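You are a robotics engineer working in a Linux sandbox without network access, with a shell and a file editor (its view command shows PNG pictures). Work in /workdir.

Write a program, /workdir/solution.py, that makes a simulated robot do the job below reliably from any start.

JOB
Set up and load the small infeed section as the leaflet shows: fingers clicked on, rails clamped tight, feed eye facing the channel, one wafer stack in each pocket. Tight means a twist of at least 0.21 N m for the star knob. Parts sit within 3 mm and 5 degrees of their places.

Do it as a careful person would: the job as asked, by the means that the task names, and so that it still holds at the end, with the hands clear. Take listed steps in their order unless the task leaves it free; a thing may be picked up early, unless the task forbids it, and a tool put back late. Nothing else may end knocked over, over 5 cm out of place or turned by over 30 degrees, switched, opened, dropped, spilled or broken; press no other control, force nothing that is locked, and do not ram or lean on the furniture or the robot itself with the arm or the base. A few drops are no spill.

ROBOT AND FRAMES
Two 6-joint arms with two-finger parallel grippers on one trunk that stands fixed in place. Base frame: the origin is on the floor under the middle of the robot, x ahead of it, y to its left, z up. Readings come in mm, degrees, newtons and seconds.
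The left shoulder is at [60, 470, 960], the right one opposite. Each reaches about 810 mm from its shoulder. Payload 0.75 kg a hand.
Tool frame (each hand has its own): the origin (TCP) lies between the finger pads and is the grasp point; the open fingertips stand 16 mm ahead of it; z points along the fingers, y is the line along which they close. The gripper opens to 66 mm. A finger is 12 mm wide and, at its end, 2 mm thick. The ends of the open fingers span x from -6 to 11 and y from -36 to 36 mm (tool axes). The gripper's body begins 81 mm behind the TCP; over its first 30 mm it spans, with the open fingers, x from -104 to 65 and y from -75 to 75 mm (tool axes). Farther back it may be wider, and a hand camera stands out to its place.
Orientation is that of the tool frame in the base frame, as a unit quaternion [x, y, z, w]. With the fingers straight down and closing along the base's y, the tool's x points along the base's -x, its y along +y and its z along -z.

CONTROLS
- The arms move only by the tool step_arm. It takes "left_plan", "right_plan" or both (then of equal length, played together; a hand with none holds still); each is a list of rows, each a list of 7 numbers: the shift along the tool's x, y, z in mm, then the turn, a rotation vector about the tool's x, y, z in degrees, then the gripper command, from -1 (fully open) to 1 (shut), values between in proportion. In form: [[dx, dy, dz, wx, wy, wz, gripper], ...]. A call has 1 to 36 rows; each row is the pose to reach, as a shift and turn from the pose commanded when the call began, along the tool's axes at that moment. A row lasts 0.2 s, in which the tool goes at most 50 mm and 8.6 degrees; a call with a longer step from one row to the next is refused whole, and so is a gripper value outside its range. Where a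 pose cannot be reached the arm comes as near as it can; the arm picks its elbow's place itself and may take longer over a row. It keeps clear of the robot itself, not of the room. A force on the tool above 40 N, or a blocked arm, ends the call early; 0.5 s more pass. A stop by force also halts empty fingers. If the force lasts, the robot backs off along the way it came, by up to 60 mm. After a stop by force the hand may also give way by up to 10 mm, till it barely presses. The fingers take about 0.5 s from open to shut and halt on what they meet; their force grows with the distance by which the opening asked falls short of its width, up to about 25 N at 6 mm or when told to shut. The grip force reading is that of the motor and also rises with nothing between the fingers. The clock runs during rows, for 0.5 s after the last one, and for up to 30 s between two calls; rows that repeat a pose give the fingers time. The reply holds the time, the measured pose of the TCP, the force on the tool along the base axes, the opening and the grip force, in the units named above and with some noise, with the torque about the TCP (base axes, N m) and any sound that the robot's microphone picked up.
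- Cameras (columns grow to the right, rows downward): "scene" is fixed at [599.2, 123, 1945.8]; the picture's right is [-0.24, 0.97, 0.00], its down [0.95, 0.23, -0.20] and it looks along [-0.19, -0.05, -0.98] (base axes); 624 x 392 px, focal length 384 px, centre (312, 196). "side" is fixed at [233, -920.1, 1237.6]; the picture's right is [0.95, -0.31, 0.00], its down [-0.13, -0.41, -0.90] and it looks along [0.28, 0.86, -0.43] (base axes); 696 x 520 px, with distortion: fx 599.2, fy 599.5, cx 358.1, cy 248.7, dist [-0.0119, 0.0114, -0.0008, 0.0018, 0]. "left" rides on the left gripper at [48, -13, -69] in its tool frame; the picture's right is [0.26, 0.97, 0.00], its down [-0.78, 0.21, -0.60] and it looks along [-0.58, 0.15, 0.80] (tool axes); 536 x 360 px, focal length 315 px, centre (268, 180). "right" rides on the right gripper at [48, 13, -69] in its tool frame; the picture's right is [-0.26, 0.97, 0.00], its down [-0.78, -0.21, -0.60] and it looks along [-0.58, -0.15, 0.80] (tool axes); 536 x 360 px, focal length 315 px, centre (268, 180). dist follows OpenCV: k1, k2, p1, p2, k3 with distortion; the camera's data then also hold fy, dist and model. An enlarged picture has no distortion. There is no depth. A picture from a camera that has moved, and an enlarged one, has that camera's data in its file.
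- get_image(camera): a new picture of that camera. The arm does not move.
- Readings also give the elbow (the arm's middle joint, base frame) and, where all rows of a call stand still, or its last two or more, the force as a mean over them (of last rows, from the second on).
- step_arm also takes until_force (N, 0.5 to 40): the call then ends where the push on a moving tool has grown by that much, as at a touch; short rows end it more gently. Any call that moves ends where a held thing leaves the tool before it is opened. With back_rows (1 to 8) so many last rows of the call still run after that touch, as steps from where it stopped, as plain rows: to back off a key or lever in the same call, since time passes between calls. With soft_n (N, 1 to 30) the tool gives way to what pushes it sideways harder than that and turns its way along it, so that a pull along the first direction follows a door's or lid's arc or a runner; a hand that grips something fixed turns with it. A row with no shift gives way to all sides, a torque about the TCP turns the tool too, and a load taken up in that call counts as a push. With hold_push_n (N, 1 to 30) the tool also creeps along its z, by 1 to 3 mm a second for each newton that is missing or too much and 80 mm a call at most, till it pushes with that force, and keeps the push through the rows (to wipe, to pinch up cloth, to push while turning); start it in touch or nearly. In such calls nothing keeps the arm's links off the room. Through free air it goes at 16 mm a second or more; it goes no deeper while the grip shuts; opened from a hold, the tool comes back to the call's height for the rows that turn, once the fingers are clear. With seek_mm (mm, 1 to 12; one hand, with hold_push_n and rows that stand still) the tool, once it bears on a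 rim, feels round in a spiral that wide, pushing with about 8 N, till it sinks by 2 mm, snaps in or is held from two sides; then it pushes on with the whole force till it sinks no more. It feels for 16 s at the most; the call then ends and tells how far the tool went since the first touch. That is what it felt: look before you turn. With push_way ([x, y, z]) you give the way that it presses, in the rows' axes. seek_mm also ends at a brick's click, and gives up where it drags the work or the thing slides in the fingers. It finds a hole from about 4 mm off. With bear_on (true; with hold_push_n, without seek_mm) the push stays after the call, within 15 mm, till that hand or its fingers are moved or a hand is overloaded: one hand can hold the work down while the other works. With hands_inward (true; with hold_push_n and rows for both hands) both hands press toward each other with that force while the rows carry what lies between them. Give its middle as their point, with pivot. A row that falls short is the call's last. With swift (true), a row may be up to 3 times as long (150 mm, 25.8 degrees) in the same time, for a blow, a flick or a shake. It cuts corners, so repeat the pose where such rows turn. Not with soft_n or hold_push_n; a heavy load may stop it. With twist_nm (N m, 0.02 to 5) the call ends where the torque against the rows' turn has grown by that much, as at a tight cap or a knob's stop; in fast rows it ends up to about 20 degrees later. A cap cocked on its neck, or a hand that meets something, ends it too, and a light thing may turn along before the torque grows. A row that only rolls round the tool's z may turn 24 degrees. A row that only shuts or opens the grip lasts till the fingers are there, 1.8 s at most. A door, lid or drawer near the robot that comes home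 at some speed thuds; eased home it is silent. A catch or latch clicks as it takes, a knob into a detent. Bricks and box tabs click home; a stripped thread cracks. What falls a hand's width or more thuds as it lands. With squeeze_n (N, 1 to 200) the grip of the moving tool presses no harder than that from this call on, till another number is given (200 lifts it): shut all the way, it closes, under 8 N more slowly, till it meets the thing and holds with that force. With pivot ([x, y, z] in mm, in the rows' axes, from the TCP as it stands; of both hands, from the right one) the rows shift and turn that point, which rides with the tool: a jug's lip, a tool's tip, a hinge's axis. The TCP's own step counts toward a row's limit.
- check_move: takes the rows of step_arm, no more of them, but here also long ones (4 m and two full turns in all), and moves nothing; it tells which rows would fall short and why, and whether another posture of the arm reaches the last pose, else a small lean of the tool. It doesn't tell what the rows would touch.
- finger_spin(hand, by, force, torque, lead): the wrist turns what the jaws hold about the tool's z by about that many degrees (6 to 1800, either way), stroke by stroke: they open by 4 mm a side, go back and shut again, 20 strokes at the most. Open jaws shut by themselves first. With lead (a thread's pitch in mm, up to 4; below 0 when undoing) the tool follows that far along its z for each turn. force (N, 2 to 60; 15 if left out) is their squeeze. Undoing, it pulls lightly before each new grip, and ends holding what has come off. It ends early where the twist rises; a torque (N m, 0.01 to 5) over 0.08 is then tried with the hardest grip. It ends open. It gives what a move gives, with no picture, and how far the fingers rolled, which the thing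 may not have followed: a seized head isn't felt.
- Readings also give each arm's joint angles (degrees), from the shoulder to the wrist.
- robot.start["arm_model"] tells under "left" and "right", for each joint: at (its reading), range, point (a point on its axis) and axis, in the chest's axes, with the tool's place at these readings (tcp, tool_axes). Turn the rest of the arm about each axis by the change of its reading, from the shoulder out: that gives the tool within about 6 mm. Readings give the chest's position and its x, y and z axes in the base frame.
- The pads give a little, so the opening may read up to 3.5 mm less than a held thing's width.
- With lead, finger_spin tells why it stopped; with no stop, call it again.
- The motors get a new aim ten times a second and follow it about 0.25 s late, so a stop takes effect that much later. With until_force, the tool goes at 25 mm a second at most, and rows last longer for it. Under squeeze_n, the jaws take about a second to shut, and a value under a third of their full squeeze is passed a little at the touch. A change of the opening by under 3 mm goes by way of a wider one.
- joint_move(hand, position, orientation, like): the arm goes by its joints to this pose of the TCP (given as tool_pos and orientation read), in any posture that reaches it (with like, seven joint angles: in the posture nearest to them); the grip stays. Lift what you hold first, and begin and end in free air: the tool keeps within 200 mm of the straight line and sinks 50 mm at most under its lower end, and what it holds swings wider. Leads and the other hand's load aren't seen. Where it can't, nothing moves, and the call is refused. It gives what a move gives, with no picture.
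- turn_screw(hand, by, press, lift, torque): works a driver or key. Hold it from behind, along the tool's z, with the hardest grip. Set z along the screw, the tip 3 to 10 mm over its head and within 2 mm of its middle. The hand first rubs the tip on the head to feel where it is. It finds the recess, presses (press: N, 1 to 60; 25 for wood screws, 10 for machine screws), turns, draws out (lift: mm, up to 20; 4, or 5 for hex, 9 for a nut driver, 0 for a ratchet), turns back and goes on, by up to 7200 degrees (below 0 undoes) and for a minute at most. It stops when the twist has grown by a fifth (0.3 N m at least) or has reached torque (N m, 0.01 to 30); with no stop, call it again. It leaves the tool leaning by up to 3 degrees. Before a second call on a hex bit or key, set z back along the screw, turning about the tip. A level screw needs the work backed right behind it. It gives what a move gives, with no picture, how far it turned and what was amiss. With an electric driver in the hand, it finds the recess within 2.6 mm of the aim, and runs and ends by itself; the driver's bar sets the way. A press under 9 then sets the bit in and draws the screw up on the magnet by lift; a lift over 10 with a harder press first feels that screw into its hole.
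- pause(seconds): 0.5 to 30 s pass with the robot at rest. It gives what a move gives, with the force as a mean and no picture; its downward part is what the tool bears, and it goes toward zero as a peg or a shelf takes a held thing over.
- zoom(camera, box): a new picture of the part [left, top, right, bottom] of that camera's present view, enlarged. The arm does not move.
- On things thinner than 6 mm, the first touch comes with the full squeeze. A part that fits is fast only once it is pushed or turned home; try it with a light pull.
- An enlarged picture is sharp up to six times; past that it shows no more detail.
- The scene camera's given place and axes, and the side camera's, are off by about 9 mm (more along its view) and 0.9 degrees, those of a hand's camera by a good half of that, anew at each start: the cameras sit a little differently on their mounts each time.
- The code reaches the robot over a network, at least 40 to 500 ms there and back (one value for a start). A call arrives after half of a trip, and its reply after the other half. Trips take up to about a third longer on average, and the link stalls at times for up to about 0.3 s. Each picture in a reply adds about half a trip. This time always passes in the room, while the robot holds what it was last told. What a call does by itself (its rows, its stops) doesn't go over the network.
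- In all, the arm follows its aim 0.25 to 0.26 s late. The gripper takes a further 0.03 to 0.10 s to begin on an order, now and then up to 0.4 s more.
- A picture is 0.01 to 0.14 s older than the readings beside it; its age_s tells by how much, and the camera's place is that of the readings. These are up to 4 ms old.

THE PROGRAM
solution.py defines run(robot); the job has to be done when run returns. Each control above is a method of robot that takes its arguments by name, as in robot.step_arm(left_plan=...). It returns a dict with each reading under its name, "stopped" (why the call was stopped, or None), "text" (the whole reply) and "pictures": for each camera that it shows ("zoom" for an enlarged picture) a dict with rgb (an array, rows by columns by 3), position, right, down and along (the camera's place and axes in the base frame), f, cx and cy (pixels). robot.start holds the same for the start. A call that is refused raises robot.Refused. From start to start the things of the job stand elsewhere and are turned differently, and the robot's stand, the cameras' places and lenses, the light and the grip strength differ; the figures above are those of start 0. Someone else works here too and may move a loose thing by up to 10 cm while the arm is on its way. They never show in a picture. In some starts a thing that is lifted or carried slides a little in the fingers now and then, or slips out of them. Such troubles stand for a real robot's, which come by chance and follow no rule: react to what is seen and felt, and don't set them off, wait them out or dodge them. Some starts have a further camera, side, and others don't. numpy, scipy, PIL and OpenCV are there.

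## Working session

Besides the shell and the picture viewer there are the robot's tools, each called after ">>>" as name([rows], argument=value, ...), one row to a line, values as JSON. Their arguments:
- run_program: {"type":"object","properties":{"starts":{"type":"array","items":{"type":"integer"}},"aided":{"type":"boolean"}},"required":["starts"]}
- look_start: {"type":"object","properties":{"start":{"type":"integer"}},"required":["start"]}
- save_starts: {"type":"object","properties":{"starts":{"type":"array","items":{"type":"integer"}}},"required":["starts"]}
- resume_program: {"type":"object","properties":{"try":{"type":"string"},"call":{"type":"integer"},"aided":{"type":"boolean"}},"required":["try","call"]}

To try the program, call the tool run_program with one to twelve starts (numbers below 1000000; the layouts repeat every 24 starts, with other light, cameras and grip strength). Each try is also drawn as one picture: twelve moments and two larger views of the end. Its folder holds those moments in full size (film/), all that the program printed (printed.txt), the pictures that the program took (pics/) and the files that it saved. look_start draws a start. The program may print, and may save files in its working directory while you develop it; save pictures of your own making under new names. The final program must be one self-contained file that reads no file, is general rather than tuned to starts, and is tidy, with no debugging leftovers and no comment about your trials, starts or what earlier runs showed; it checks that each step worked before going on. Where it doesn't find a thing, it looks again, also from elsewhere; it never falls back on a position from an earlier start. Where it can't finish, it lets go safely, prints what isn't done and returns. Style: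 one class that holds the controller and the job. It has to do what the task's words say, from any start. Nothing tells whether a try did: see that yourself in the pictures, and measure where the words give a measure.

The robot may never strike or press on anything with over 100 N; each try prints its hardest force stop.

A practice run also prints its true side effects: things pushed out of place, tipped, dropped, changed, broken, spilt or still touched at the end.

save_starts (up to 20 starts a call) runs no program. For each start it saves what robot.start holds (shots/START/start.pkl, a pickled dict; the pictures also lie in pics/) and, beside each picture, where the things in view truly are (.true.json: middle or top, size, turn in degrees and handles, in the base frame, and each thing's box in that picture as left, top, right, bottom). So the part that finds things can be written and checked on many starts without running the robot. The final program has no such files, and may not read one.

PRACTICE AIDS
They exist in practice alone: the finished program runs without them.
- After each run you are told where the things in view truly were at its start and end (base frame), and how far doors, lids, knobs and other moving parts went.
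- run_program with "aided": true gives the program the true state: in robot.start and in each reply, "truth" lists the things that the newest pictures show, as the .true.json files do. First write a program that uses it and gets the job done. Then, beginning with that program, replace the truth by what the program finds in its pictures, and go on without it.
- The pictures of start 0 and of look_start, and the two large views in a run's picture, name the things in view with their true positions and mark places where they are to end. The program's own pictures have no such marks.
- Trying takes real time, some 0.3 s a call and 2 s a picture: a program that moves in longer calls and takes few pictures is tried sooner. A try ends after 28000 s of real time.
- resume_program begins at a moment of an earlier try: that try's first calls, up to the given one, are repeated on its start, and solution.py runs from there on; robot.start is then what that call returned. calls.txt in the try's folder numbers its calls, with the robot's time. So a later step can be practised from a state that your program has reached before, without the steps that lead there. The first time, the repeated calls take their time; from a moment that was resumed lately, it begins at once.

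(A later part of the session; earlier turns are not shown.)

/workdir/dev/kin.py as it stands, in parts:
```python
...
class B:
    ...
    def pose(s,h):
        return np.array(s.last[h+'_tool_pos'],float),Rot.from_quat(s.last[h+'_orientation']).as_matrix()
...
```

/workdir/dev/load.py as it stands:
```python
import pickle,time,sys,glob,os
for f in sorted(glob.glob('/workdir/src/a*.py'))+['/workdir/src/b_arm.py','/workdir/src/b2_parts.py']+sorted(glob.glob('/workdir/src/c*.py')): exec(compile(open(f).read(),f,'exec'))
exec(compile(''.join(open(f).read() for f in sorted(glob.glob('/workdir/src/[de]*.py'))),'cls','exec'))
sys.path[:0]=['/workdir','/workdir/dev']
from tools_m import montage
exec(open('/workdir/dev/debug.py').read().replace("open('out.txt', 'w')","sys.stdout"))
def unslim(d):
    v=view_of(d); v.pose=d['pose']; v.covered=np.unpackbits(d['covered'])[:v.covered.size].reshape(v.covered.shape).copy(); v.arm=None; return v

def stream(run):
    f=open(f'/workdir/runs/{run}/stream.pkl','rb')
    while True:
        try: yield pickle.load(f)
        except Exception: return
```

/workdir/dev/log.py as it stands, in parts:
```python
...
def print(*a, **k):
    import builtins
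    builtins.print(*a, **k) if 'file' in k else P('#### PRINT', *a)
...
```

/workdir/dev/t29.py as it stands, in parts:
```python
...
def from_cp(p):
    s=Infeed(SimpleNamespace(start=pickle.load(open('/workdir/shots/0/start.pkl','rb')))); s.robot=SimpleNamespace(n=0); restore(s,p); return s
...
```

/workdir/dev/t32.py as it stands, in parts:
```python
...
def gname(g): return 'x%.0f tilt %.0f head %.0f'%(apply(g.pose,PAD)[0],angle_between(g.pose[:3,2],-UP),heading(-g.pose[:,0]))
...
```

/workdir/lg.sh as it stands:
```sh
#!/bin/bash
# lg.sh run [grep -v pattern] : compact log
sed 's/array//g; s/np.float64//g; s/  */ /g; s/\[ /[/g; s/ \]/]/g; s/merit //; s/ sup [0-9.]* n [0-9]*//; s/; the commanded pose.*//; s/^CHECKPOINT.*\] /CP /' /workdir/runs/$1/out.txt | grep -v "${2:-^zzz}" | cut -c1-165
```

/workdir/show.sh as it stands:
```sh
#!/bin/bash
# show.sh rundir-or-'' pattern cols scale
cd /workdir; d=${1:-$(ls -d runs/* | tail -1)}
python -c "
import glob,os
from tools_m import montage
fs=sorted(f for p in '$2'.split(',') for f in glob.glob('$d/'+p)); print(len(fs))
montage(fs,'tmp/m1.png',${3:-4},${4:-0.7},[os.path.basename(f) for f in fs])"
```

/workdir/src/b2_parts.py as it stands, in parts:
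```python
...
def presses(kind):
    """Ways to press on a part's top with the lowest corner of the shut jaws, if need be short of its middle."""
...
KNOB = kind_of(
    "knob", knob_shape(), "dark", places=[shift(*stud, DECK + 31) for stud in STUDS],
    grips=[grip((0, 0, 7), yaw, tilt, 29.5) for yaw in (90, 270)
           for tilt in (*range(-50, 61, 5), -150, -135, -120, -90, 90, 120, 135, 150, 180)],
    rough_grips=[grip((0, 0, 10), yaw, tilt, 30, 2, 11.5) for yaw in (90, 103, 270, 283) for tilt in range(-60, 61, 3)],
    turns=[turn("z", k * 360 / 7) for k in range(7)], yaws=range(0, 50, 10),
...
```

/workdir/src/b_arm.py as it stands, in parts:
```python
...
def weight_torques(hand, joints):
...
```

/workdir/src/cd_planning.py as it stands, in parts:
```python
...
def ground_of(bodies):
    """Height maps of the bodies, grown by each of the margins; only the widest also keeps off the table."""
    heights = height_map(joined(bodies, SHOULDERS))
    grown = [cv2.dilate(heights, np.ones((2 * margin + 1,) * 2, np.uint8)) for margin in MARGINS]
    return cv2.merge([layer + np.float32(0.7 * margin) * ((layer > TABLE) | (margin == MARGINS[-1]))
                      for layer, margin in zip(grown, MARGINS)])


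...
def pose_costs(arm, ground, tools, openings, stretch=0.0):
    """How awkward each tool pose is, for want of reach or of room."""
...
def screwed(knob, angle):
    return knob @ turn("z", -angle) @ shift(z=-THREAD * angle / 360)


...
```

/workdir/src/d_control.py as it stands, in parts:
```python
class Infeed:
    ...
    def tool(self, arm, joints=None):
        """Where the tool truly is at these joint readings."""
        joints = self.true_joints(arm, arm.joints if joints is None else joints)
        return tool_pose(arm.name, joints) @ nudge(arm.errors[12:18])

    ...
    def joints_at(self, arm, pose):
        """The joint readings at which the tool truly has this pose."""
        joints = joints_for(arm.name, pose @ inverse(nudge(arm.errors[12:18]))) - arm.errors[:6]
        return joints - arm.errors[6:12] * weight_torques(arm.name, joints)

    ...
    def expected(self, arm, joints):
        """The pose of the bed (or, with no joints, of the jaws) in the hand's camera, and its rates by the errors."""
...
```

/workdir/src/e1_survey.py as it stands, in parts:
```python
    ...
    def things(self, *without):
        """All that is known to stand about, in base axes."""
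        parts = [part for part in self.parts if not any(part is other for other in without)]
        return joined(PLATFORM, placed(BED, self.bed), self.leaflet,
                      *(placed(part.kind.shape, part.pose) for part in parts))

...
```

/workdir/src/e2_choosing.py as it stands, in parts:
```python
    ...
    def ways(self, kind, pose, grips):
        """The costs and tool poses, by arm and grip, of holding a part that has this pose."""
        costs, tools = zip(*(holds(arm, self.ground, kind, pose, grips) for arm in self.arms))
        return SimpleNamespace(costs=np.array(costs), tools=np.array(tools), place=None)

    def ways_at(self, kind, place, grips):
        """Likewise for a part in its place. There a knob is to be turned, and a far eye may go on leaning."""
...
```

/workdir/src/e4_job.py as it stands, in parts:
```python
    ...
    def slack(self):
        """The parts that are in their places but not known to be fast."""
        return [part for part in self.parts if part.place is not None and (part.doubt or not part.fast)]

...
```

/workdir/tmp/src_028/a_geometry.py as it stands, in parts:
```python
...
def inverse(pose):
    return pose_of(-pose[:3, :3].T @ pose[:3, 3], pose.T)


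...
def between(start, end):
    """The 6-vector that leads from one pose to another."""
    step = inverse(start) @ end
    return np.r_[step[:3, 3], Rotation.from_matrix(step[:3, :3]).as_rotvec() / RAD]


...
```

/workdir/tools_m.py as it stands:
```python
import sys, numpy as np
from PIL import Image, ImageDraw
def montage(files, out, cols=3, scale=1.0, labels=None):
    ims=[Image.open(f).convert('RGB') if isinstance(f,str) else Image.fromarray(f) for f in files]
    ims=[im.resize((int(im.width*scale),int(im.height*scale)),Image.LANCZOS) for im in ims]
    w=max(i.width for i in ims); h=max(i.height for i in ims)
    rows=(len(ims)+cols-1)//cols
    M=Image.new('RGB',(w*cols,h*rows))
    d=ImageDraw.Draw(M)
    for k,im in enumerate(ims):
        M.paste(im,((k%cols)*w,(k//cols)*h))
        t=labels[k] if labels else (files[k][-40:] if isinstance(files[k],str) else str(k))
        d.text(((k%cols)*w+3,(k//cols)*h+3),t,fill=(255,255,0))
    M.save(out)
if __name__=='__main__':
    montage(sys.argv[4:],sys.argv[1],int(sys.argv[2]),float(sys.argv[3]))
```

```bash
cd /workdir; cat dev/t29.py | head -20; cat dev/debug.py; cat > dev/t40.py <<'E'
exec(open('/workdir/dev/t32.py').read().split("\nif __name")[0])
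for f in sys.argv[1:]:
    s=from_cp(f); print(f)
    for a in s.arms: print('  ',a.name,a.joints.round(1),a.errors[:6].round(1), s.joints_at(a,s.tool(a)).round(1))
E
python dev/t40.py runs/035_start10/cp_{576,583,589}.pkl; ./lg.sh 035_start5 | grep -n -m8 '!\|####' | cut -c1-200
```

```text
exec(open('/workdir/dev/load.py').read())
def from_cp(p):
    s=Infeed(SimpleNamespace(start=pickle.load(open('/workdir/shots/0/start.pkl','rb')))); s.robot=SimpleNamespace(n=0); restore(s,p); return s
if __name__=='__main__':
    s=from_cp('runs/021_start1/cp_422.pkl')
    part=min(s.loose(STACK),key=lambda p:np.linalg.norm(p.pose[:2,3]-[498,-342])); g=s.route(part,1); T=g.goal@g.grip.pose
    print(apply(g.grip.pose,PAD),g.costs,T)
    for dz in (0,2):
        for dy in (0,1): print(dz,dy,pose_costs(g.arm,s.ground,np.array([shift(0,dy,dz)@T]*3),52+SLACKS))

import pickle, time, traceback
np.set_printoptions(precision=2, suppress=True, linewidth=220)
_out = open('out.txt', 'w')
import builtins
def P(*a): builtins.print(*a, file=_out, flush=True)
def draw(view, fits, scale=1):
    im = cv2.resize(view.rgb.astype(np.uint8), None, fx=scale, fy=scale, interpolation=cv2.INTER_CUBIC)
    for fit in fits:
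        if not fit.count: continue
        uv = (pixels(view, apply(fit.pose, fit.points)) + .5) * scale - .5
        for p, m in zip(uv, fit.met): cv2.circle(im, (int(p[0] * 16), int(p[1] * 16)), 16, (0, 255, 0) if m else (255, 0, 255), -1, cv2.LINE_AA, 4)
    return im
def slim(view, **kw):
    return dict(rgb=view.rgb.astype(np.uint8), f=view.f, cx=view.centre[0] + .5, cy=view.centre[1] + .5, position=view.read[:3, 3], right=view.read[:3, 0], down=view.read[:3, 1], along=view.read[:3, 2],
                pose=view.pose, covered=np.packbits(view.covered > 0), hand=view.arm.name if view.arm else None, joints=getattr(view, 'joints', None), **kw)
def extra(reply):
    return [l for l in reply['text'].split('\n') if not l.startswith(('left_', 'right_', 'chest', 'time_s')) and 'joints allow' not in l and not l.startswith('stops so far')]
class Timed:
    def __init__(s, r): s.r = r; s.start = r.start; s.Refused = r.Refused; s.t = {}; s.n = 0; s.truth = r.start.get('truth'); s.t0 = time.time()
    def __getattr__(s, name):
        def f(**kw):
            t = time.time(); s.n += 1; out = getattr(s.r, name)(**kw); e = s.t.setdefault(name, [0, 0]); e[0] += 1; e[1] += time.time() - t
            if name in ('get_image', 'zoom'): s.truth = out.get('truth')
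            return out
        return f
    def report(s): return {k: (n, round(t)) for k, (n, t) in s.t.items()}, round(time.time() - s.t0), round(time.process_time())
def checkpoint(s, tag):
    for a in s.arms:
        if a.wide: a.wide = SimpleNamespace(size=a.wide.size, f=a.wide.f, centre=a.wide.centre)
    pickle.dump({k: v for k, v in s.__dict__.items() if k not in ('robot', 'data')}, open(f'cp_{s.robot.n}.pkl', 'wb')); P('CHECKPOINT', tag, s.robot.n, s.reply['time_s'])
def restore(s, path):
    s.__dict__.update(pickle.load(open(path, 'rb'))); s.robot.n = int(path.split('_')[-1][:-4])
    s.__dict__.setdefault('lost', [])
    for p in s.parts + [a.part for a in s.arms if a.part]: p.kind = {k.name: k for k in KINDS}[p.kind.name]; [p.__dict__.setdefault(*kv) for kv in dict(doubt=0., merit=1., sure=True, fast=p.place is not None and (p.kind is not KNOB or p.__dict__.get("tight"))).items()]
    for a in s.arms: a.__dict__.setdefault('low', False)
def resume(s):
    import glob
    for f in sorted(glob.glob('/workdir/runs/*/out.txt'))[::-1]:
        for l in open(f):
            if l.startswith('CHECKPOINT') and abs(float(l.split()[-1]) - s.robot.start['time_s']) < 4:
                p = f.replace('out.txt', 'cp_%s.pkl' % l.split()[-2]); r = pickle.load(open(p, 'rb'))['reply']
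                if all(np.abs(np.subtract(r[h + '_tool_pos'], s.robot.start[h + '_tool_pos'])).max() < 3 for h in HANDS): restore(s, p); P('RESUMED', p); return p
    raise Exception('no checkpoint at %s' % s.robot.start['time_s'])
def side(s, p, tag, mag=6, cam='side'):
    if not hasattr(s, 'fixed_' + cam): v = view_of(s.robot.get_image(camera=cam)['pictures'][cam]); setattr(s, 'fixed_' + cam, SimpleNamespace(size=v.size, f=v.f, centre=v.centre, read=v.read))
    v = getattr(s, 'fixed_' + cam); h = v.size / 2 / mag; m = np.clip(pixels(v, apply(inverse(v.read), p)), h, v.size - h)
    im = s.robot.zoom(camera=cam, box=np.r_[m - h, m + h].astype(int).tolist())['pictures']['zoom']['rgb']; save(tag, im)
_count = [0]
def save(tag, im): _count[0] += 1; cv2.imwrite(f'v{_count[0]:03d}_{tag}.jpg', np.asarray(im, np.uint8)[..., ::-1])
def state(s, arm, tag, ref=None):
    r = s.reply; n = arm.name; T = s.tool(arm)
    P(' ', tag, r['time_s'], 'pos', T[:3, 3] - (0 if ref is None else ref[:3, 3]), '' if ref is None else between(ref, T)[3:], 'F', r[n + '_force'], 'T', r[n + '_torque'], 'op', r[n + '_opening'], r[n + '_gripper_force'], r['stopped'] or '', extra(r) or '')
def near(s, p):
    t = min(s.robot.truth or [dict(centre=[0, 0, 0], yaw=0, tilt=0, name='')], key=lambda t: np.linalg.norm(np.array(t['centre']) - p)); return t['name'][-6:], t['centre'], t['yaw'], t['tilt']
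runs/035_start10/cp_576.pkl
   left [ 29.9  36.4  62.1  -5.1  87.  -43.4] [ 0.7  0.   0.3 -1.6  0.6  1.6] [ 29.9  36.4  62.1  -5.1  87.  -43.4]
   right [ 37.4  51.   47.9   3.7  79.4 -50.7] [ 1.2  0.2  0.  -3.5  0.8 -0.4] [ 37.4  51.   47.9   3.7  79.4 -50.7]
runs/035_start10/cp_583.pkl
   left [  25.5   41.7   59.2    1.    77.5 -175.3] [ 0.7  0.   0.3 -1.6  0.6  1.6] [  25.5   41.7   59.2    1.    77.5 -175.3]
   right [ -0.1 -14.9 100.1   0.1  89.9   0. ] [ 1.2  0.2  0.  -3.5  0.8 -0.4] [ -0.1 -14.9 100.1   0.1  89.9   0. ]
runs/035_start10/cp_589.pkl
   left [  25.5   41.7   58.9    1.    77.8 -175.3] [ 0.7  0.   0.3 -1.6  0.6  1.6] [  25.5   41.7   58.9    1.    77.8 -175.3]
   right [ -0.1 -14.9 100.1   0.1  89.9   0. ] [ 1.2  0.2  0.  -3.5  0.8 -0.4] [ -0.1 -14.9 100.1   0.1  89.9   0. ]
48: ! [134 313] ['heard: snap']
64: ! [173 405] ['heard: snap']
75: ! [193 455] ['heard: snap']
91: ! [232 539] ['heard: snap']
102: ! [253 584] ['heard: snap']
117: ! [288 661] ['heard: snap']
118: ! [289 662] ['heard: pop']
120: ! [290 664] ['heard: snap']
```

```bash
cd /workdir; ./lg.sh 035_start5 | sed -n '103,150p' | cut -c1-200; ls runs/035_start5/cp*; cat > dev/t41.py <<'E'
exec(open('/workdir/dev/t32.py').read().split("\nif __name")[0])
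s=from_cp('runs/035_start10/cp_576.pkl')
part=max(s.slack(),key=lambda p:p.doubt); print(part.kind.name,part.place)
s.ground=ground_of(s.things(part)); grips=presses(part.kind); ways=s.ways(part.kind,s.bed@part.kind.places[part.place],grips)
hand,k=np.unravel_index(ways.costs.argmin(),ways.costs.shape); a=s.arms[hand]
print(ways.costs.min(), s.joints_at(a,ways.tools[hand,k]), s.joints_at(a,part.pose@grips[k].pose))
E
python dev/t41.py
```

```text
 click [253 584] True 1 [0. 0.1 0.4] [-2.9, 1.0, 8.9] pops 0
 withdraw [255 588] [9.0] [(24.0, 24.0)]
 locate v060 l finger True 0.89 [606.1 191. 797.1] yaw -89.0 tilt 1.9 moved [-0.8 -0.3 0.5] TRUE d [1.1 5. 2.1] 1.0 t0 OFF [-0.3 0.8 0.5] yaw -179.4 tilt 1.9
CP 257 590.0
 ROUTE [257 590] finger [749. 335. 765.] left tilt 45 head -29 w 10.0 [0. 0. 12.] -> None [418. -75. 766.] tilt 45 head -75 [0.86 1.]
 locate v061 l finger True 0.86 [747.5 337.2 765.9] yaw -121.0 tilt 0.2 moved [-1.4 1.7 0.6] TRUE d [2.5 6.2 1.9] -0.0 t0 
 take [265 608] [(9.0, 21.0, ([-0.5, -0.6, 0.4, 0.1, -0.2, 0.1]))]
 lower [268 618] True (([0.6, 0.3, 12.5]), -1.0) -> (([0.1, 0.8, -1.6]), -2.2)
 withdraw [270 621] [9.0] [(24.0, 24.0)]
 ROUTE [270 621] finger [418. -75. 766.] right tilt 15 head 105 w 10.0 [0. 0. 12.] -> 5 [610. -199. 796.] tilt 15 head 0 [0.64 0.42]
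 locate v062 r finger True 0.87 [419.1 -70.7 765.7] yaw 13.9 tilt 0.1 moved [1.1 4. -0.1] TRUE d [4.1 3.3 1.7] -0.1 t0 
 take [280 645] [(9.1, 21.2, ([0.9, 0.3, -0. , -0. , 0.1, -0.2]))]
 bed v063 True 0.89 111 local [0.2 0.57 -0.19] learnt [0.05 0.19 -0.02]
 held v064 9.0 0.86 [-0.2 0.2 -0.2 -0.2 -0.6 0.2] 0.85 [-1.4 -0. 0.4 -0.5 1.5 0.3] TRUE d [3.4 4.6 2.3] 0.1 t1
 ! [288 661] ['heard: snap']
 ! [289 662] ['heard: pop']
 lower [289 662] True (([-1.3, 0.3, 1.6]), -4.5) -> (([-0.9, 0.3, 2.8]), 0.2)
 ! [290 664] ['heard: snap']
 click [290 664] True 1 [-0.9 0.3 1.6] [-18.8, -10.3, 8.1] pops 1
 withdraw [292 667] [9.0] [(24.0, 24.0)]
 locate v065 r finger True 0.80 [608.9 -198.2 796.7] yaw -90.7 tilt 1.3 moved [-0.6 0.6 0.3] TRUE d [3.9 5.8 1.7] -0.7 t0 OFF [0.6 0.6 0.3] yaw 178.9 tilt 1.3
CP 294 669.9
 locate v066 r finger True 0.89 [608.4 -120.9 797.1] yaw -89.2 tilt 1.0 moved [-0.1 0.1 0.5] TRUE d [3.4 5.1 2.1] 0.8 t0 OFF [-0.1 0.6 0.7] yaw -179.6 tilt 1.0
 click [308 690] False 5 [1.2 0.1 1.4] [-0.9, -2.2, 16.7] pops 1
CP 309 692.9
 ! [310 699] ['right hand out of reach, approached as far as the arm can: row 27 (row 27: joint 2, 5 at its end (1 is at the shoulder); short by 5.0 mm and 6.0 degre
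 ! [312 701] ['right hand out of reach, approached as far as the arm can: row 2 (row 2: joint 5 at its end (1 is at the shoulder); short by 7.0 mm and 7.0 degrees)']
 ! [314 703] ['right hand out of reach, approached as far as the arm can: row 2 (row 2: joint 5, 6 at its end (1 is at the shoulder); short by 12.0 mm and 3.0 degree
#### PRINT Trying again: the right arm is held up
CP 315 703.7
 ! [316 705] ['right hand out of reach, approached as far as the arm can: row 2 (row 2: joint 5, 6 at its end (1 is at the shoulder); short by 12.0 mm and 1.0 degree
 ! [318 707] ['right hand out of reach, approached as far as the arm can: row 2 (row 2: joint 5, 6 at its end (1 is at the shoulder); short by 11.0 mm and 1.0 degree
 ! [320 708] ['right hand out of reach, approached as far as the arm can: row 2 (row 2: joint 5, 6 at its end (1 is at the shoulder); short by 9.0 mm and 1.0 degrees
#### PRINT Trying again: the right arm is held up
CP 321 709.2
 ! [322 710] ['right hand out of reach, approached as far as the arm can: row 2 (row 2: joint 5, 6 at its end (1 is at the shoulder); short by 10.0 mm and 1.0 degree
 ! [324 712] ['right hand out of reach, approached as far as the arm can: row 2 (row 2: joint 5, 6 at its end (1 is at the shoulder); short by 8.0 mm and 1.0 degrees
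 ! [326 714] ['right hand out of reach, approached as far as the arm can: row 2 (row 2: joint 5, 6 at its end (1 is at the shoulder); short by 10.0 mm and 1.0 degree
#### PRINT Trying again: the right arm is held up
CP 327 714.7
 locate v068 r rail True 0.89 [462.5 30.3 750.9] yaw 90.2 tilt 0.3 moved [-0.5 -0. 0.4] TRUE d [3.5 4.3 1.9] 0.2 t0 
 locate v069 r stack True 0.82 [438.2 -319. 765.5] yaw 43.5 tilt 0.0 moved [0.2 -0.3 0.1] TRUE d [3.2 5. 1.5] -0.5 t0 
 locate v070 r stack True 0.87 [529.2 -299.9 765.5] yaw 20.6 tilt 0.0 moved [-0.8 -1.2 0.1] TRUE d [4.2 6.1 1.5] -1.4 t0 
 locate v071 r stack True 0.86 [571. -381.8 765.7] yaw 99.1 tilt 0.0 moved [-0.9 -1.1 0.3] TRUE d [4. 4.2 1.7] -1.9 t0 
 locate v072 r stack True 0.88 [646.7 -396.8 765.7] yaw 74.7 tilt 0.1 moved [-1.2 -2. 0.3] TRUE d [4.7 5.2 1.7] 0.7 t0 
 locate v073 r stack True 0.77 [665.8 -275.3 765.3] yaw 3.1 tilt 0.0 moved [-0.2 -0.5 -0.1] TRUE d [4.8 7.7 1.3] -1.9 t0 
 locate v074 r finger False 0.35 [324. -220.8 765.8] yaw 135.0 tilt 0.0 moved [0. 0. 0.] 
 locate v075 r finger True 0.68 [468.2 -418.2 766.1] yaw 142.9 tilt 0.1 moved [-3.8 2.6 0.3] 
runs/035_start5/cp_114.pkl
runs/035_start5/cp_138.pkl
runs/035_start5/cp_177.pkl
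runs/035_start5/cp_197.pkl
runs/035_start5/cp_236.pkl
runs/035_start5/cp_257.pkl
runs/035_start5/cp_294.pkl
runs/035_start5/cp_309.pkl
runs/035_start5/cp_315.pkl
runs/035_start5/cp_321.pkl
runs/035_start5/cp_327.pkl
runs/035_start5/cp_417.pkl
runs/035_start5/cp_432.pkl
runs/035_start5/cp_438.pkl
runs/035_start5/cp_490.pkl
runs/035_start5/cp_496.pkl
runs/035_start5/cp_502.pkl
runs/035_start5/cp_569.pkl
runs/035_start5/cp_575.pkl
finger 4
0.007061445761075663 [24.87 46.35 60.65  1.46 71.58 -0.15] [  25.04   45.11   62.77    1.5    71.01 -180.  ]
```

```bash
cd /workdir; for r in 11 19 18; do echo == $r; ./lg.sh 035_start$r | grep -B4 -A1 -m3 'passed its limit' | cut -c1-150; done; echo; ./lg.sh 035_start14 | grep -B6 -m3 'hard to see' | cut -c1-170
```

```text
== 11
 withdraw [573 1222] [28.6] [(43.5, 43.7)]
 locate v103 r knob True 0.88 [609.8 -164.6 823.9] yaw -101.5 tilt 0.2 moved [-0.1 -0.3 0.3] OFF [-0.1 -0.3 7.3] yaw -102.9 tilt 0.2
CP 576 1225.0
 locate v104 r knob True 0.87 [610.1 -164.6 823.8] yaw -49.6 tilt 0.4 moved [0.3 -0. -0.1] OFF [0.1 -0.3 7.2] yaw -51.0 tilt 0.4
 ! [590 1252] ['stopped in row 13 (right hand): the force on the tool passed its limit at 40 N (the readings are from after the stop)
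 swing [591 1254] -0..129 -> 128 pace 10.4 z 83.6 [4.5 -1.3 4.9] 29.4 12.5 0.2
 ! [595 1264] ['stopped in row 13 (right hand): the force on the tool passed its limit at 40 N (the readings are from after the stop)
 swing [596 1265] -1..129 -> 128 pace 10.4 z 83.1 [2.8 -0.7 2.9] 29.4 13.4 -0.14
 ! [600 1275] ['stopped in row 13 (right hand): the force on the tool passed its limit at 40 N (the readings are from after the stop)
 swing [601 1276] -1..129 -> 128 pace 10.4 z 82.7 [2.6 -1.4 4.6] 29.1 14.0 -0.15
== 19
 bed v089 False 0.00 0 local [-0. -0. 0.] learnt [0. 0. 0.]
 held v090 28.5 0.89 [0.2 0.7 -0.3 0.3 0.2 0.1] 0.89 [0.2 0.7 -0.3 0.5 0.3 0.2] 
 rub 0.9 (([0.6, -0.5, 11.2]), -2.7) -> (([0.7, -0.6, 9.7]), -2.8)
 lower [419 1011] True (([-0.1, 0.1, 18.5]), 3.7) -> (([1.3, -0.9, 10.1]), -1.1)
 ! [420 1012] ['stopped in row 3 (left hand): the force on the tool passed its limit at 40 N (the readings are from after the stop)
 swing [421 1013] 0..77 -> 7 pace 7.0 z 84.0 [2. -1.8 0.9] 28.5 33.2 -0.08
 withdraw [423 1016] [28.5] [(43.5, 43.7)]
 locate v091 l knob True 0.91 [559.2 78.8 824.] yaw -84.6 tilt 0.1 moved [0.7 -0.6 -0.1] OFF [0.7 -0.5 7.3] yaw -83.9 tilt 0.1
CP 426 1018.8
 locate v092 l knob True 0.81 [559.1 78.8 823.4] yaw -136.0 tilt 0.2 moved [-0.2 -0. -0.6] OFF [0.5 -0.6 6.7] yaw -135.2 tilt 0.2
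 ! [434 1040] ['stopped in row 13 (left hand): the force on the tool passed its limit at 40 N (the readings are from after the stop)
 swing [435 1041] 20..129 -> 129 pace 9.1 z 83.4 [1.4 -2.1 2.1] 28.9 27.9 -0.02
 ! [439 1052] ['stopped in row 15 (left hand): the force on the tool passed its limit at 40 N (the readings are from after the stop)
 swing [440 1054] -0..129 -> 128 pace 9.1 z 83.0 [1.3 -0.4 0.7] 28.9 27.7 -0.16
== 18
 withdraw [404 898] [28.8] [(43.5, 43.6)]
 locate v082 l knob True 0.84 [560. 79.5 825.9] yaw -167.6 tilt 0.1 moved [0.3 0.2 1.1] TRUE d [9. -5.5 0.9] -1.2 t0 OFF [0.3 0.2 8.1] yaw -166.9 tilt
CP 407 901.7
 locate v083 l knob True 0.83 [559.9 80.1 825.5] yaw -116.1 tilt 0.2 moved [-0.1 0.6 -0.4] TRUE d [8.9 -4.9 0.5] -1.1 t0 OFF [0.2 0.8 7.7] yaw -115.4 
 ! [415 921] ['stopped in row 15 (left hand): the force on the tool passed its limit at 40 N (the readings are from after the stop)
 swing [416 922] -0..129 -> 128 pace 9.1 z 84.3 [0.5 -0.8 2.7] 28.8 17.2 0.12
--
 swing [448 999] -0..129 -> 129 pace 9.1 z 81.2 [-3.1 2. -6.7] 29.2 18.8 0.17
 swing [453 1010] -0..129 -> 129 pace 9.1 z 80.8 [-2.9 2.3 -5.7] 29.2 20.4 0.18
 swing [458 1022] 0..129 -> 129 pace 9.1 z 80.3 [-4.6 3.8 -11.5] 29.2 20.8 0.14
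 swing [463 1032] 0..129 -> 129 pace 9.1 z 79.9 [-3.9 3.8 -12.3] 28.8 16.8 0.1
 ! [468 1042] ['stopped in row 15 (left hand): the force on the tool passed its limit at 40 N (the readings are from after the stop)
 swing [469 1043] -0..129 -> 129 pace 9.1 z 79.4 [0.6 0.3 0.5] 28.8 19.5 -0.14

 withdraw [738 1788] [28.5] [(43.5, 43.7)]
 locate v116 r knob True 0.42 [504.4 -79.9 831.2] yaw -179.3 tilt 0.2 moved [1.7 -0.3 7.1] OFF [0.6 -0.3 14.1] yaw -179.1 tilt 0.2
 locate v117 r knob True 0.90 [503.6 -80. 825.2] yaw 180.0 tilt 0.2 moved [-0.9 -0.1 -5.9] OFF [-0.2 -0.4 8.1] yaw -179.8 tilt 0.1
CP 745 1797.5
 locate v118 r knob False 0.24 [503.6 -80. 825.2] yaw -77.2 tilt 0.2 moved [0. 0. 0.] OFF [-0.2 -0.4 8.1] yaw -76.9 tilt 0.1
 locate v119 r knob True 0.88 [503.7 -79.5 824.5] yaw -76.2 tilt 0.2 moved [0.1 0.5 -0.8] OFF [-0.1 0.1 7.4] yaw -76.0 tilt 0.2
#### PRINT Trying again: the knob was hard to see
CP 751 1810.0
 locate v120 r knob False 0.19 [503.7 -79.5 824.5] yaw -76.2 tilt 0.2 moved [0. 0. 0.] OFF [-0.1 0.1 7.4] yaw -76.0 tilt 0.2
 locate v121 r knob True 0.83 [503.5 -79.2 825.5] yaw -77.2 tilt 0.1 moved [-0.2 0.3 1.] OFF [-0.3 0.4 8.4] yaw -77.0 tilt 0.1
#### PRINT Trying again: the knob was hard to see
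CP 757 1822.2
 locate v122 r knob False 0.17 [503.5 -79.2 825.5] yaw -77.2 tilt 0.1 moved [0. 0. 0.] OFF [-0.3 0.4 8.4] yaw -77.0 tilt 0.1
 locate v123 r knob True 0.82 [503.8 -79.6 824.7] yaw -77.3 tilt 0.1 moved [0.3 -0.4 -0.8] OFF [-0.1 0. 7.5] yaw -77.0 tilt 0.1
#### PRINT Trying again: the knob was hard to see
```

```bash
cd /workdir; ./show.sh runs/035_start14 'v116*,v117*,v118*,v120*' 4 0.6; for r in 11 19; do echo == $r; ./lg.sh 035_start$r | grep -v '^ !.*force on the tool' | awk '/swing/{n++} n>=1{print}' | grep -m28 'swing\|locate\|!' | cut -c1-130; done
```

```text
4
== 11
 swing [423 919] 0..77 -> 56 pace 7.0 z 84.2 [0.4 1.5 1.9] 28.6 25.3 0.16
 locate v093 l knob True 0.89 [602.3 148.4 825.2] yaw 61.0 tilt 0.1 moved [-0. 0.8 1.] OFF [-0. 0.8 8.2] yaw 59.6 tilt 0.1
 locate v094 l knob True 0.87 [602.3 147.9 824.6] yaw -93.6 tilt 0.2 moved [0. -0.5 -0.6] OFF [0. 0.3 7.6] yaw -95.0 tilt 0.2
 swing [439 952] 5..103 -> 103 pace 12.3 z 84.5 [0.5 -0.8 2.1] 29.1 12.1 0.1
 swing [443 961] 0..103 -> 103 pace 12.3 z 84.1 [0.8 -1.2 2.] 29.1 12.6 -0.03
 swing [447 969] -0..103 -> 103 pace 12.3 z 83.7 [0.9 -0.8 2.5] 29.1 12.0 -0.07
 swing [451 978] 0..103 -> 103 pace 12.3 z 83.4 [0.7 -1.5 1.6] 29.1 12.1 -0.05
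 swing [455 986] -0..103 -> 103 pace 12.3 z 83.0 [0.6 -0.6 3.] 29.1 12.2 0.08
 swing [459 995] 0..103 -> 103 pace 12.3 z 82.7 [0.6 -1.1 2.2] 29.1 11.8 0.11
 swing [463 1003] -0..103 -> 103 pace 12.3 z 82.3 [0.6 -1.3 2.7] 29.1 13.0 0.12
 swing [467 1012] 0..103 -> 103 pace 12.3 z 82.0 [1.2 -1.1 1.7] 29.1 12.0 0.04
 swing [471 1020] -0..103 -> 103 pace 12.3 z 81.6 [0.7 -1.3 3.2] 29.1 12.0 0.08
 swing [475 1028] -0..103 -> 103 pace 12.3 z 81.2 [0.8 -1.1 2.3] 29.1 12.5 -0.05
 swing [479 1037] 0..103 -> 103 pace 12.3 z 80.9 [0.5 -0.3 2.2] 29.1 12.7 -0.06
 swing [483 1045] -0..103 -> 103 pace 12.3 z 80.5 [0.9 -1. 2.2] 29.1 12.2 0.1
 swing [487 1053] 0..103 -> 103 pace 12.3 z 80.2 [0.6 -0.2 2.6] 29.1 12.3 -0.02
 swing [491 1062] -0..103 -> 103 pace 12.3 z 79.8 [0.9 -0.9 2.5] 29.1 12.0 0.09
 swing [495 1070] 0..103 -> 103 pace 12.3 z 79.5 [0.8 -0.5 2.3] 29.1 12.3 -0.14
 swing [499 1079] -0..103 -> 103 pace 12.3 z 79.1 [0.7 -0.8 2.9] 29.1 12.1 -0.1
 swing [503 1088] -0..103 -> 103 pace 12.3 z 78.7 [0.7 -0.3 2.6] 29.1 12.4 -0.06
 swing [508 1097] 0..103 -> 103 pace 12.3 z 78.4 [0.5 0.2 1.6] 29.1 12.2 -0.12
 swing [512 1106] -0..103 -> 103 pace 12.3 z 78.0 [0.6 -0.1 2.4] 29.1 12.2 -0.14
 swing [516 1114] 0..85 -> 85 pace 12.3 z 77.7 [1. -0.3 3.1] 29.1 11.9 0.06
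 swing [523 1128] 33..73 -> 73 pace 3.0 z 77.5 [0.1 1. -0.7] 28.6 25.5 -0.02
 locate v095 l knob True 0.92 [602.2 147.9 817.9] yaw -7.2 tilt 0.3 moved [-0.1 -0. 0.4] OFF [-0.1 0.2 0.9] yaw -8.6 tilt 0.2
 swing [528 1138] 47..87 -> 87 pace 3.0 z 77.8 [-0.1 -1.1 -1.5] 28.8 24.7 -0.12
 locate v096 l knob True 0.88 [602.3 147.9 817.4] yaw -47.2 tilt 0.3 moved [0.1 0. -0.4] OFF [-0. 0.3 0.4] yaw -48.6 tilt 0.2
 ! [533 1145] ['stopped in row 4 (left hand): the torque grew by the amount asked
== 19
 swing [421 1013] 0..77 -> 7 pace 7.0 z 84.0 [2. -1.8 0.9] 28.5 33.2 -0.08
 locate v091 l knob True 0.91 [559.2 78.8 824.] yaw -84.6 tilt 0.1 moved [0.7 -0.6 -0.1] OFF [0.7 -0.5 7.3] yaw -83.9 tilt 0.1
 locate v092 l knob True 0.81 [559.1 78.8 823.4] yaw -136.0 tilt 0.2 moved [-0.2 -0. -0.6] OFF [0.5 -0.6 6.7] yaw -135.2 tilt 0.2
 swing [435 1041] 20..129 -> 129 pace 9.1 z 83.4 [1.4 -2.1 2.1] 28.9 27.9 -0.02
 swing [440 1054] -0..129 -> 128 pace 9.1 z 83.0 [1.3 -0.4 0.7] 28.9 27.7 -0.16
 swing [444 1065] -0..129 -> 129 pace 9.1 z 82.5 [-4.6 2.5 -10.1] 28.9 31.8 0.2
 swing [449 1078] 0..129 -> 128 pace 9.1 z 82.1 [1.9 -2.2 2.] 28.9 31.3 -0.06
 swing [454 1091] -0..129 -> 128 pace 9.1 z 81.6 [1.1 -0.3 1.1] 28.9 24.9 0.03
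 swing [458 1103] -0..129 -> 129 pace 9.1 z 81.2 [-4.6 2.4 -10.] 29.2 24.8 0.22
 swing [463 1115] 0..129 -> 128 pace 9.1 z 80.7 [1.9 -2.2 0.2] 29.2 29.0 -0.13
 swing [469 1128] -0..129 -> 128 pace 9.1 z 80.3 [1.2 -0.9 1.3] 28.9 20.2 0.08
 swing [475 1143] -0..129 -> 129 pace 9.1 z 79.8 [1.5 -1.8 1.7] 28.9 31.2 -0.11
 swing [480 1155] -0..129 -> 128 pace 9.1 z 79.4 [1.3 0.2 0.4] 28.9 31.2 -0.15
 swing [485 1167] -0..129 -> 129 pace 9.1 z 79.0 [-5.1 2.1 -9.5] 29.2 29.3 0.25
 swing [489 1179] -0..129 -> 129 pace 9.1 z 78.5 [-4.9 2. -9.9] 29.2 28.5 0.19
 swing [494 1192] -0..129 -> 128 pace 9.1 z 78.1 [1.8 -0.2 0.6] 29.2 32.0 -0.01
 swing [499 1205] -0..129 -> 128 pace 9.1 z 77.6 [1.9 0.4 0.8] 28.9 31.3 -0.13
 swing [504 1217] -0..129 -> 129 pace 9.1 z 77.2 [-5.5 2.3 -11.] 29.2 32.1 0.24
 swing [509 1230] -0..129 -> 128 pace 9.1 z 76.7 [1.5 -0.7 1.5] 29.2 32.3 -0.09
 swing [513 1238] 51..97 -> 97 pace 9.1 z 76.5 [-0.2 -1.3 1.7] 28.9 28.8 -0.23
 swing [519 1252] 46..86 -> 86 pace 3.0 z 76.3 [-0.7 -0.5 -0.5] 28.9 32.8 0.02
 locate v093 l knob True 0.83 [558.6 79.1 817.2] yaw -104.3 tilt 0.2 moved [-0.5 0.3 1.2] OFF [0. -0.3 0.5] yaw -103.6 tilt 0.2
 swing [524 1262] 39..79 -> 79 pace 3.0 z 77.3 [-0.4 -0.6 1.] 28.5 33.1 0.02
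 locate v094 l knob True 0.81 [558.5 79.3 817.3] yaw -145.0 tilt 0.2 moved [-0.1 0.2 0.3] OFF [-0.1 -0.1 0.7] yaw -144.3 tilt 0.2
 swing [530 1273] 54..94 -> 94 pace 3.0 z 77.5 [0.1 1. -0.6] 28.5 33.3 -0.08
 locate v095 l knob True 0.87 [558.5 79.7 817.6] yaw 174.3 tilt 0.3 moved [0.1 0.4 0.4] OFF [-0. 0.3 0.9] yaw 175.0 tilt 0.3
 swing [537 1287] 44..84 -> 84 pace 3.0 z 77.7 [0.4 -0.1 0.6] 28.5 32.7 -0.04
 locate v096 l knob True 0.82 [558.4 79.4 817.4] yaw 134.3 tilt 0.3 moved [-0.2 -0.3 -0.] OFF [-0.2 0. 0.7] yaw 135.1 tilt 0.3
```

View /workdir/tmp/m1.png

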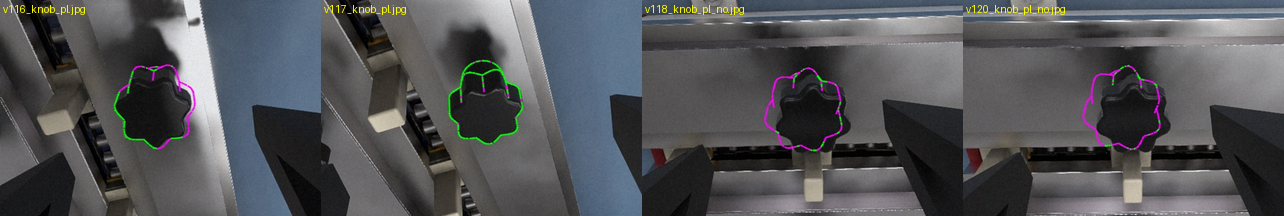

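```bash
cd /workdir; cat > dev/t42.py <<'E'
exec(open('/workdir/dev/t32.py').read().split("\nif __name")[0])
for f in sys.argv[1:]:
    s=from_cp(f); part=max(s.slack(),key=lambda p:p.doubt); print(f,part.kind.name,part.place)
    s.ground=ground_of(s.things(part)); ways=s.ways_at(KNOB,part.place,KNOB.grips)
    hand,k=np.unravel_index((ways.costs+ways.tools[...,2,2]).argmin(),ways.costs.shape)
    a,g,span=s.arms[hand],KNOB.grips[k],ways.angles[hand,k]; zero=ways.tools[hand,k]@inverse(g.pose)
    print(a.name,gname(g),span,a.errors.round(1))
    for an in np.linspace(0,span,6):
        T=screwed(zero,an)@g.pose; print(round(an),s.joints_at(a,T).round(),pose_costs(a,s.ground,T[None],42).round(1))
E
python dev/t42.py runs/035_start19/cp_426.pkl runs/035_start11/cp_576.pkl runs/035_start14/cp_745.pkl; ./lg.sh 035_start14 | grep 'locate.* r \|bed v' | tail -42 | cut -c1-150 | grep -v 'v1[2-6][0-9] r knob'
```

```text
runs/035_start19/cp_426.pkl knob 0
left x0 tilt 35 head 90 128.57142857142858 [-0.8 -0.3  0.4  3.9 -3.6  2.5  0.   0.  -0.  -0.  -0.1 -0.  -0.   0.   0.3  0.  -0.  -0.1 -8.3  6.5  7.7 -0.1 -0.  -0.4]
0 [ 49.  63.  36. -39.  76.  79.] [3.2]
26 [ 46.  50.  62. -38.  50.  61.] [0.7]
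51 [ 41.  45.  72. -20.  33.  24.] [0.6]
77 [ 36.  45.  72.  15.  34. -34.] [0.6]
103 [ 31.  51.  61.  30.  52. -69.] [1.]
129 [ 29.  65.  32.  31.  80. -85.] [4.6]
runs/035_start11/cp_576.pkl knob 1
right x0 tilt 30 head 90 128.57142857142858 [-0.1  0.2 -0.3  2.9 -3.4  1.2  0.   0.  -0.   0.2 -0.1  0.  -0.2 -0.3 -0.6  0.1  0.1  0.  -2.3  0.2  6.2  0.1 -0.3 -0.1]
0 [ 20.  61.  37.  27.  77. -79.] [2.7]
26 [ 23.  50.  60.  24.  54. -58.] [0.7]
51 [ 27.  45.  69.   8.  40. -21.] [0.6]
77 [ 32.  46.  68. -17.  41.  25.] [0.6]
103 [ 36.  51.  58. -30.  56.  59.] [0.7]
129 [ 38.  64.  31. -33.  81.  79.] [4.6]
runs/035_start14/cp_745.pkl knob 3
right x0 tilt 0 head 90 308.57142857142856 [ -0.4   0.1  -0.2  -0.2   2.6   1.7   0.    0.   -0.    0.2   0.    0.   -0.1   0.1   0.2  -0.3   0.1   0.1   2.2   2.3 -10.1   0.3   0.3  -0. ]
0 [  42.   60.   35.    1.   82. -153.] [3.3]
62 [ 42.  61.  34.   0.  83. -91.] [3.4]
123 [ 42.  62.  31.  -0.  84. -29.] [4.1]
185 [42. 63. 30. -0. 85. 32.] [4.5]
247 [41. 62. 32.  0. 84. 94.] [3.9]
309 [ 42.  60.  35.   0.  83. 155.] [3.6]
 locate v151 r stack True 0.75 [682.8 -230.2 764.6] yaw 56.5 tilt 0.0 moved [-2. -0.4 -0.] TRUE d [-7.2 -4.2 0.6] -0.5 t122 
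 locate v157 r stack True 0.91 [752.3 -375.5 764.6] yaw 132.6 tilt 0.0 moved [-0.5 0.2 -0.1] TRUE d [-6.7 -4.5 0.6] 2.6 t0 
 locate v158 r stack True 0.87 [683.8 -230.8 765.1] yaw 56.5 tilt 0.0 moved [1. -0.6 0.5] TRUE d [-6.2 -4.8 1.1] -0.5 t122 
 locate v167 r stack True 0.93 [323. -245.1 765.1] yaw 1.0 tilt 0.0 moved [0.2 0.6 0.4] TRUE d [-6. -2.1 1.1] -2.0 t0 
 locate v168 r stack True 0.94 [404.1 -308.1 765.1] yaw 42.8 tilt 0.1 moved [-0.7 -0.4 0.5] TRUE d [-5.9 -3.1 1.1] 0.8 t0 
 locate v169 r stack True 0.85 [553.2 -362.1 764.9] yaw 6.6 tilt 0.0 moved [0.5 -0.4 0.2] TRUE d [-5.8 -5.1 0.9] 0.6 t0 
 locate v170 r stack True 0.83 [685.5 -231. 764.3] yaw 54.6 tilt 0.0 moved [-3.3 0.7 -0.4] TRUE d [-4.5 -5. 0.3] -2.4 t122 
 locate v178 r stack True 0.85 [472.8 -407.4 764.6] yaw 140.3 tilt 0.0 moved [-0. 0.2 -0.1] TRUE d [-7.2 -3.4 0.6] 2.3 t0 
 locate v179 r stack True 0.80 [755.6 -375. 764.7] yaw 127.2 tilt 0.0 moved [0.8 0.7 0.1] TRUE d [-3.4 -4. 0.7] -2.8 t0 
 locate v180 r stack True 0.83 [686.5 -229.5 765.] yaw 56.6 tilt 0.0 moved [1. 1.4 0.7] TRUE d [-3.5 -3.5 1.] -0.4 t122 
 locate v185 r stack True 0.84 [753. -375.8 764.7] yaw 132.6 tilt 0.0 moved [0.2 -0.1 0.] TRUE d [-6. -4.8 0.7] 2.6 t0 
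 locate v186 r knob False 0.33 [503.4 -79.8 824.9] yaw -26.0 tilt 0.2 moved [0. 0. 0.] OFF [-0.3 -0.3 7.7] yaw -25.8 tilt 0.1
 locate v187 r knob True 0.86 [503.4 -79.8 825.2] yaw -25.9 tilt 0.2 moved [0. 0. 0.3] OFF [-0.3 -0.2 8.] yaw -25.7 tilt 0.2
 locate v188 r knob False 0.25 [503.4 -79.8 825.2] yaw -77.3 tilt 0.2 moved [0. 0. 0.] OFF [-0.3 -0.2 8.] yaw -77.1 tilt 0.2
 locate v189 r knob True 0.87 [503.4 -79.6 824.9] yaw -77.4 tilt 0.2 moved [0. 0.2 -0.3] OFF [-0.3 -0. 7.7] yaw -77.2 tilt 0.2
 locate v190 r knob True 0.51 [504.2 -79.7 831.2] yaw -27.1 tilt 0.2 moved [0.8 -0.1 6.3] OFF [0.6 -0.1 14.] yaw -27.0 tilt 0.2
 locate v191 r knob True 0.86 [504.1 -78.6 817.5] yaw 106.2 tilt 0.3 moved [-0.1 1.1 -6.6] OFF [0.5 1. 0.3] yaw 106.4 tilt 0.3
 locate v192 r knob True 0.86 [503.9 -78.5 817.4] yaw 66.6 tilt 0.3 moved [-0.3 0.1 0.1] OFF [0.2 1.1 0.3] yaw 66.8 tilt 0.4
 locate v193 r knob True 0.88 [504. -79. 817.1] yaw 53.0 tilt 0.3 moved [0.1 -0.5 -0.3] OFF [0.4 0.6 -0.1] yaw 53.2 tilt 0.3
 locate v194 r knob True 0.88 [504.2 -78.9 817.3] yaw 48.8 tilt 0.3 moved [0.2 0.1 0.3] OFF [0.6 0.7 0.1] yaw 49.0 tilt 0.3
 bed v196 False 0.83 53 local [-0.45 0.07 0.3] learnt [0. 0. 0.]
 locate v199 r stack True 0.94 [551.4 -361. 765.5] yaw 5.6 tilt 18.0 moved [-1.9 1.2 0.6] TRUE d [-7.6 -4. 1.5] -0.4 t0 
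 bed v201 False 1.00 53 local [0.18 0.05 0.1] learnt [0. 0. 0.]
 locate v204 r stack True 0.95 [322. -245.4 765.6] yaw 1.9 tilt 12.0 moved [-1. -0.3 0.5] TRUE d [-7. -2.4 1.6] -1.1 t0 
 bed v205 False 1.00 35 local [-0.11 0.01 0.02] learnt [0. 0. 0.]
 locate v207 r stack True 0.93 [551.5 37.6 808.9] yaw 91.9 tilt 60.0 moved [0.9 0.4 0.1] TRUE d [-3.5 -4.4 0.9] 1.9 t49 OFF [0.4 -0.9 0.1] yaw 2.1 til
 locate v208 r stack True 0.93 [403.3 -308.3 765.7] yaw -137.9 tilt 18.0 moved [-0.8 -0.2 0.5] TRUE d [-6.7 -3.3 1.7] 0.1 t0 
 bed v210 False 0.97 34 local [0.15 -0.21 0.12] learnt [0. 0. 0.]
 locate v213 r stack True 0.90 [472.1 -407.4 764.8] yaw -39.2 tilt 12.0 moved [-0.7 0. 0.2] TRUE d [-7.9 -3.4 0.8] 2.8 t0 
 bed v214 False 1.00 24 local [0.05 -0.06 0.12] learnt [0. 0. 0.]
 locate v216 r stack True 0.96 [549.5 -40.1 809.4] yaw -90.1 tilt 30.0 moved [-0.8 0.6 0.6] TRUE d [-5.5 -3.1 0.4] 0.9 t44 OFF [0.6 0.8 0.6] yaw -179.
 locate v217 r stack True 0.90 [682.9 -232.4 765.4] yaw 58.0 tilt 0.0 moved [-3.6 -2.9 0.4] TRUE d [-7.1 -6.4 1.4] 1.0 t122 
 bed v219 False 0.85 33 local [0.07 -0.02 0.02] learnt [0. 0. 0.]
 locate v222 r stack True 0.82 [752.5 -374.9 765.5] yaw -50.7 tilt 48.0 moved [-0.4 0.9 0.7] TRUE d [-6.5 -3.9 1.5] -0.7 t0 
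 bed v223 False 0.87 47 local [0.07 0.15 -0.11] learnt [0. 0. 0.]
 locate v225 r stack True 0.90 [549.6 -118.3 809.] yaw 87.8 tilt 6.0 moved [-0.5 0.5 0.2] TRUE d [-5.4 -4.3 -0.] -2.2 t60 OFF [0.4 0.5 0.2] yaw -2.0 t
```

```bash
cd /workdir; cat dev/load.py; cat > dev/t43.py <<'E'
exec(open('/workdir/dev/t32.py').read().split("\nif __name")[0])
s=from_cp('runs/035_start14/cp_745.pkl'); a=s.arms[1]
for q in s.sightings:
    if q.arm.name=='right' and q.joints is not None:
        pose,_=s.expected(a,q.joints); print(q.joints.round(),round(q.misfit,1), between(q.pose,pose).round(1))
for d in stream('035_start14'):
    if d['n'] in (115,116,117,118,120,186,190,191):
        pose,rates=s.expected(a,d['joints']); C=rates@s.doubt@rates.T
        print(d['n'],d['what'],d['joints'].round(1),np.sqrt(np.diag(C)).round(2), weight_torques('right',d['joints']).round(2))
E
python dev/t43.py
```

```text
import pickle,time,sys,glob,os
for f in sorted(glob.glob('/workdir/src/a*.py'))+['/workdir/src/b_arm.py','/workdir/src/b2_parts.py']+sorted(glob.glob('/workdir/src/c*.py')): exec(compile(open(f).read(),f,'exec'))
exec(compile(''.join(open(f).read() for f in sorted(glob.glob('/workdir/src/[de]*.py'))),'cls','exec'))
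sys.path[:0]=['/workdir','/workdir/dev']
from tools_m import montage
exec(open('/workdir/dev/debug.py').read().replace("open('out.txt', 'w')","sys.stdout"))
def unslim(d):
    v=view_of(d); v.pose=d['pose']; v.covered=np.unpackbits(d['covered'])[:v.covered.size].reshape(v.covered.shape).copy(); v.arm=None; return v

def stream(run):
    f=open(f'/workdir/runs/{run}/stream.pkl','rb')
    while True:
        try: yield pickle.load(f)
        except Exception: return
[  20.   44.   36.   13.   92. -119.] 0.3 [-0.5 -0.3 -0.2  0.   0.1  0.1]
[ 62.  39.  69. -36.  58.  79.] 0.5 [ 0.3  0.4 -0.2  0.   0.  -0.1]
[ 21.  37.  70.  36.  57. 133.] 0.3 [ 0.2 -0.1  0.3  0.1 -0.1  0. ]
[ 40.  33.  85.   4.  24. -97.] 1.0 [-0.6  0.4  0.5  0.1  0.1  0. ]
[23. 34. 84. 39. 47.  8.] 0.4 [ 0.  -0.3  0.2 -0.  -0.1 -0. ]
[  54.   50.   52.  -33.   59. -143.] 0.6 [ 0.3  0.3  0.2  0.1 -0.   0. ]
[ 49.  30.  64. -32.  69. -23.] 0.3 [ 0.4  0.2  0.1  0.  -0.   0. ]
[48. 32. 65. -6. 46. 38.] 1.0 [-0.5  0.6 -0.3  0.1  0.1 -0. ]
[39. 15. 86.  7. 83. 43.] 0.8 [ 0.1 -1.  -0.6 -0.1  0.1 -0.1]
[10. 31. 73. 34. 58. 47.] 0.3 [-0.5  0.3  0.3  0.   0.1  0. ]
[ 32.  56.  46.  24.  63. -67.] 0.8 [-0.4  0.1  0.1  0.   0.   0.1]
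[34. 52. 49. -3. 72. 33.] 0.3 [ 0.1 -0.4 -0.4 -0.1  0.  -0. ]
[21. 55. 48. 30. 66. 99.] 0.4 [-0.1 -0.4 -0.3 -0.1  0.1  0.1]
[ 39.  51.  50.   0.  76. -53.] 1.1 [-0.2  0.3  0.5  0.1 -0.1  0.1]
[ 34.  37.  63.  13.  69. -57.] 0.4 [-0.5 -0.  -0.2 -0.   0.   0.1]
115 held [  41.7   59.2   30.7    0.5   86.6 -152.9] [0.49 0.45 0.5  0.14 0.15 0.07] [ 0.    9.81  3.86 -0.06 -0.06 -0.  ]
116 zoom [ 42.   61.3  22.3   0.2  93.2 -50.2] [0.44 0.4  0.49 0.11 0.13 0.07] [ 0.   10.03  4.01 -0.09  0.11 -0.  ]
117 zoom [ 34.3  36.5  63.   12.7  68.8 -57.4] [0.45 0.4  0.41 0.11 0.13 0.07] [ 0.    8.65  4.08 -0.23  0.2  -0.01]
118 zoom [41.4 63.2 20.5  0.  94.5 26.5] [0.48 0.4  0.52 0.12 0.13 0.07] [ 0.   10.11  4.02  0.05  0.12  0.  ]
120 zoom [41.5 63.5 18.   0.2 96.  25.5] [0.49 0.41 0.51 0.12 0.13 0.07] [ 0.   10.11  4.01  0.04  0.13  0.  ]
186 zoom [ 42.   62.8  19.4  -0.3  94.6 -24.3] [0.45 0.4  0.5  0.11 0.12 0.07] [ 0.   10.1   4.02 -0.04  0.14 -0.  ]
190 zoom [ 41.8  63.1  21.5  -0.   93.8 -24.4] [0.44 0.39 0.51 0.11 0.13 0.07] [ 0.   10.11  4.02 -0.05  0.12 -0.  ]
191 zoom [41.5 62.6 29.5 -0.3 85.7 23.8] [0.42 0.36 0.51 0.12 0.13 0.06] [ 0.   10.12  4.05  0.05  0.13  0.  ]
```

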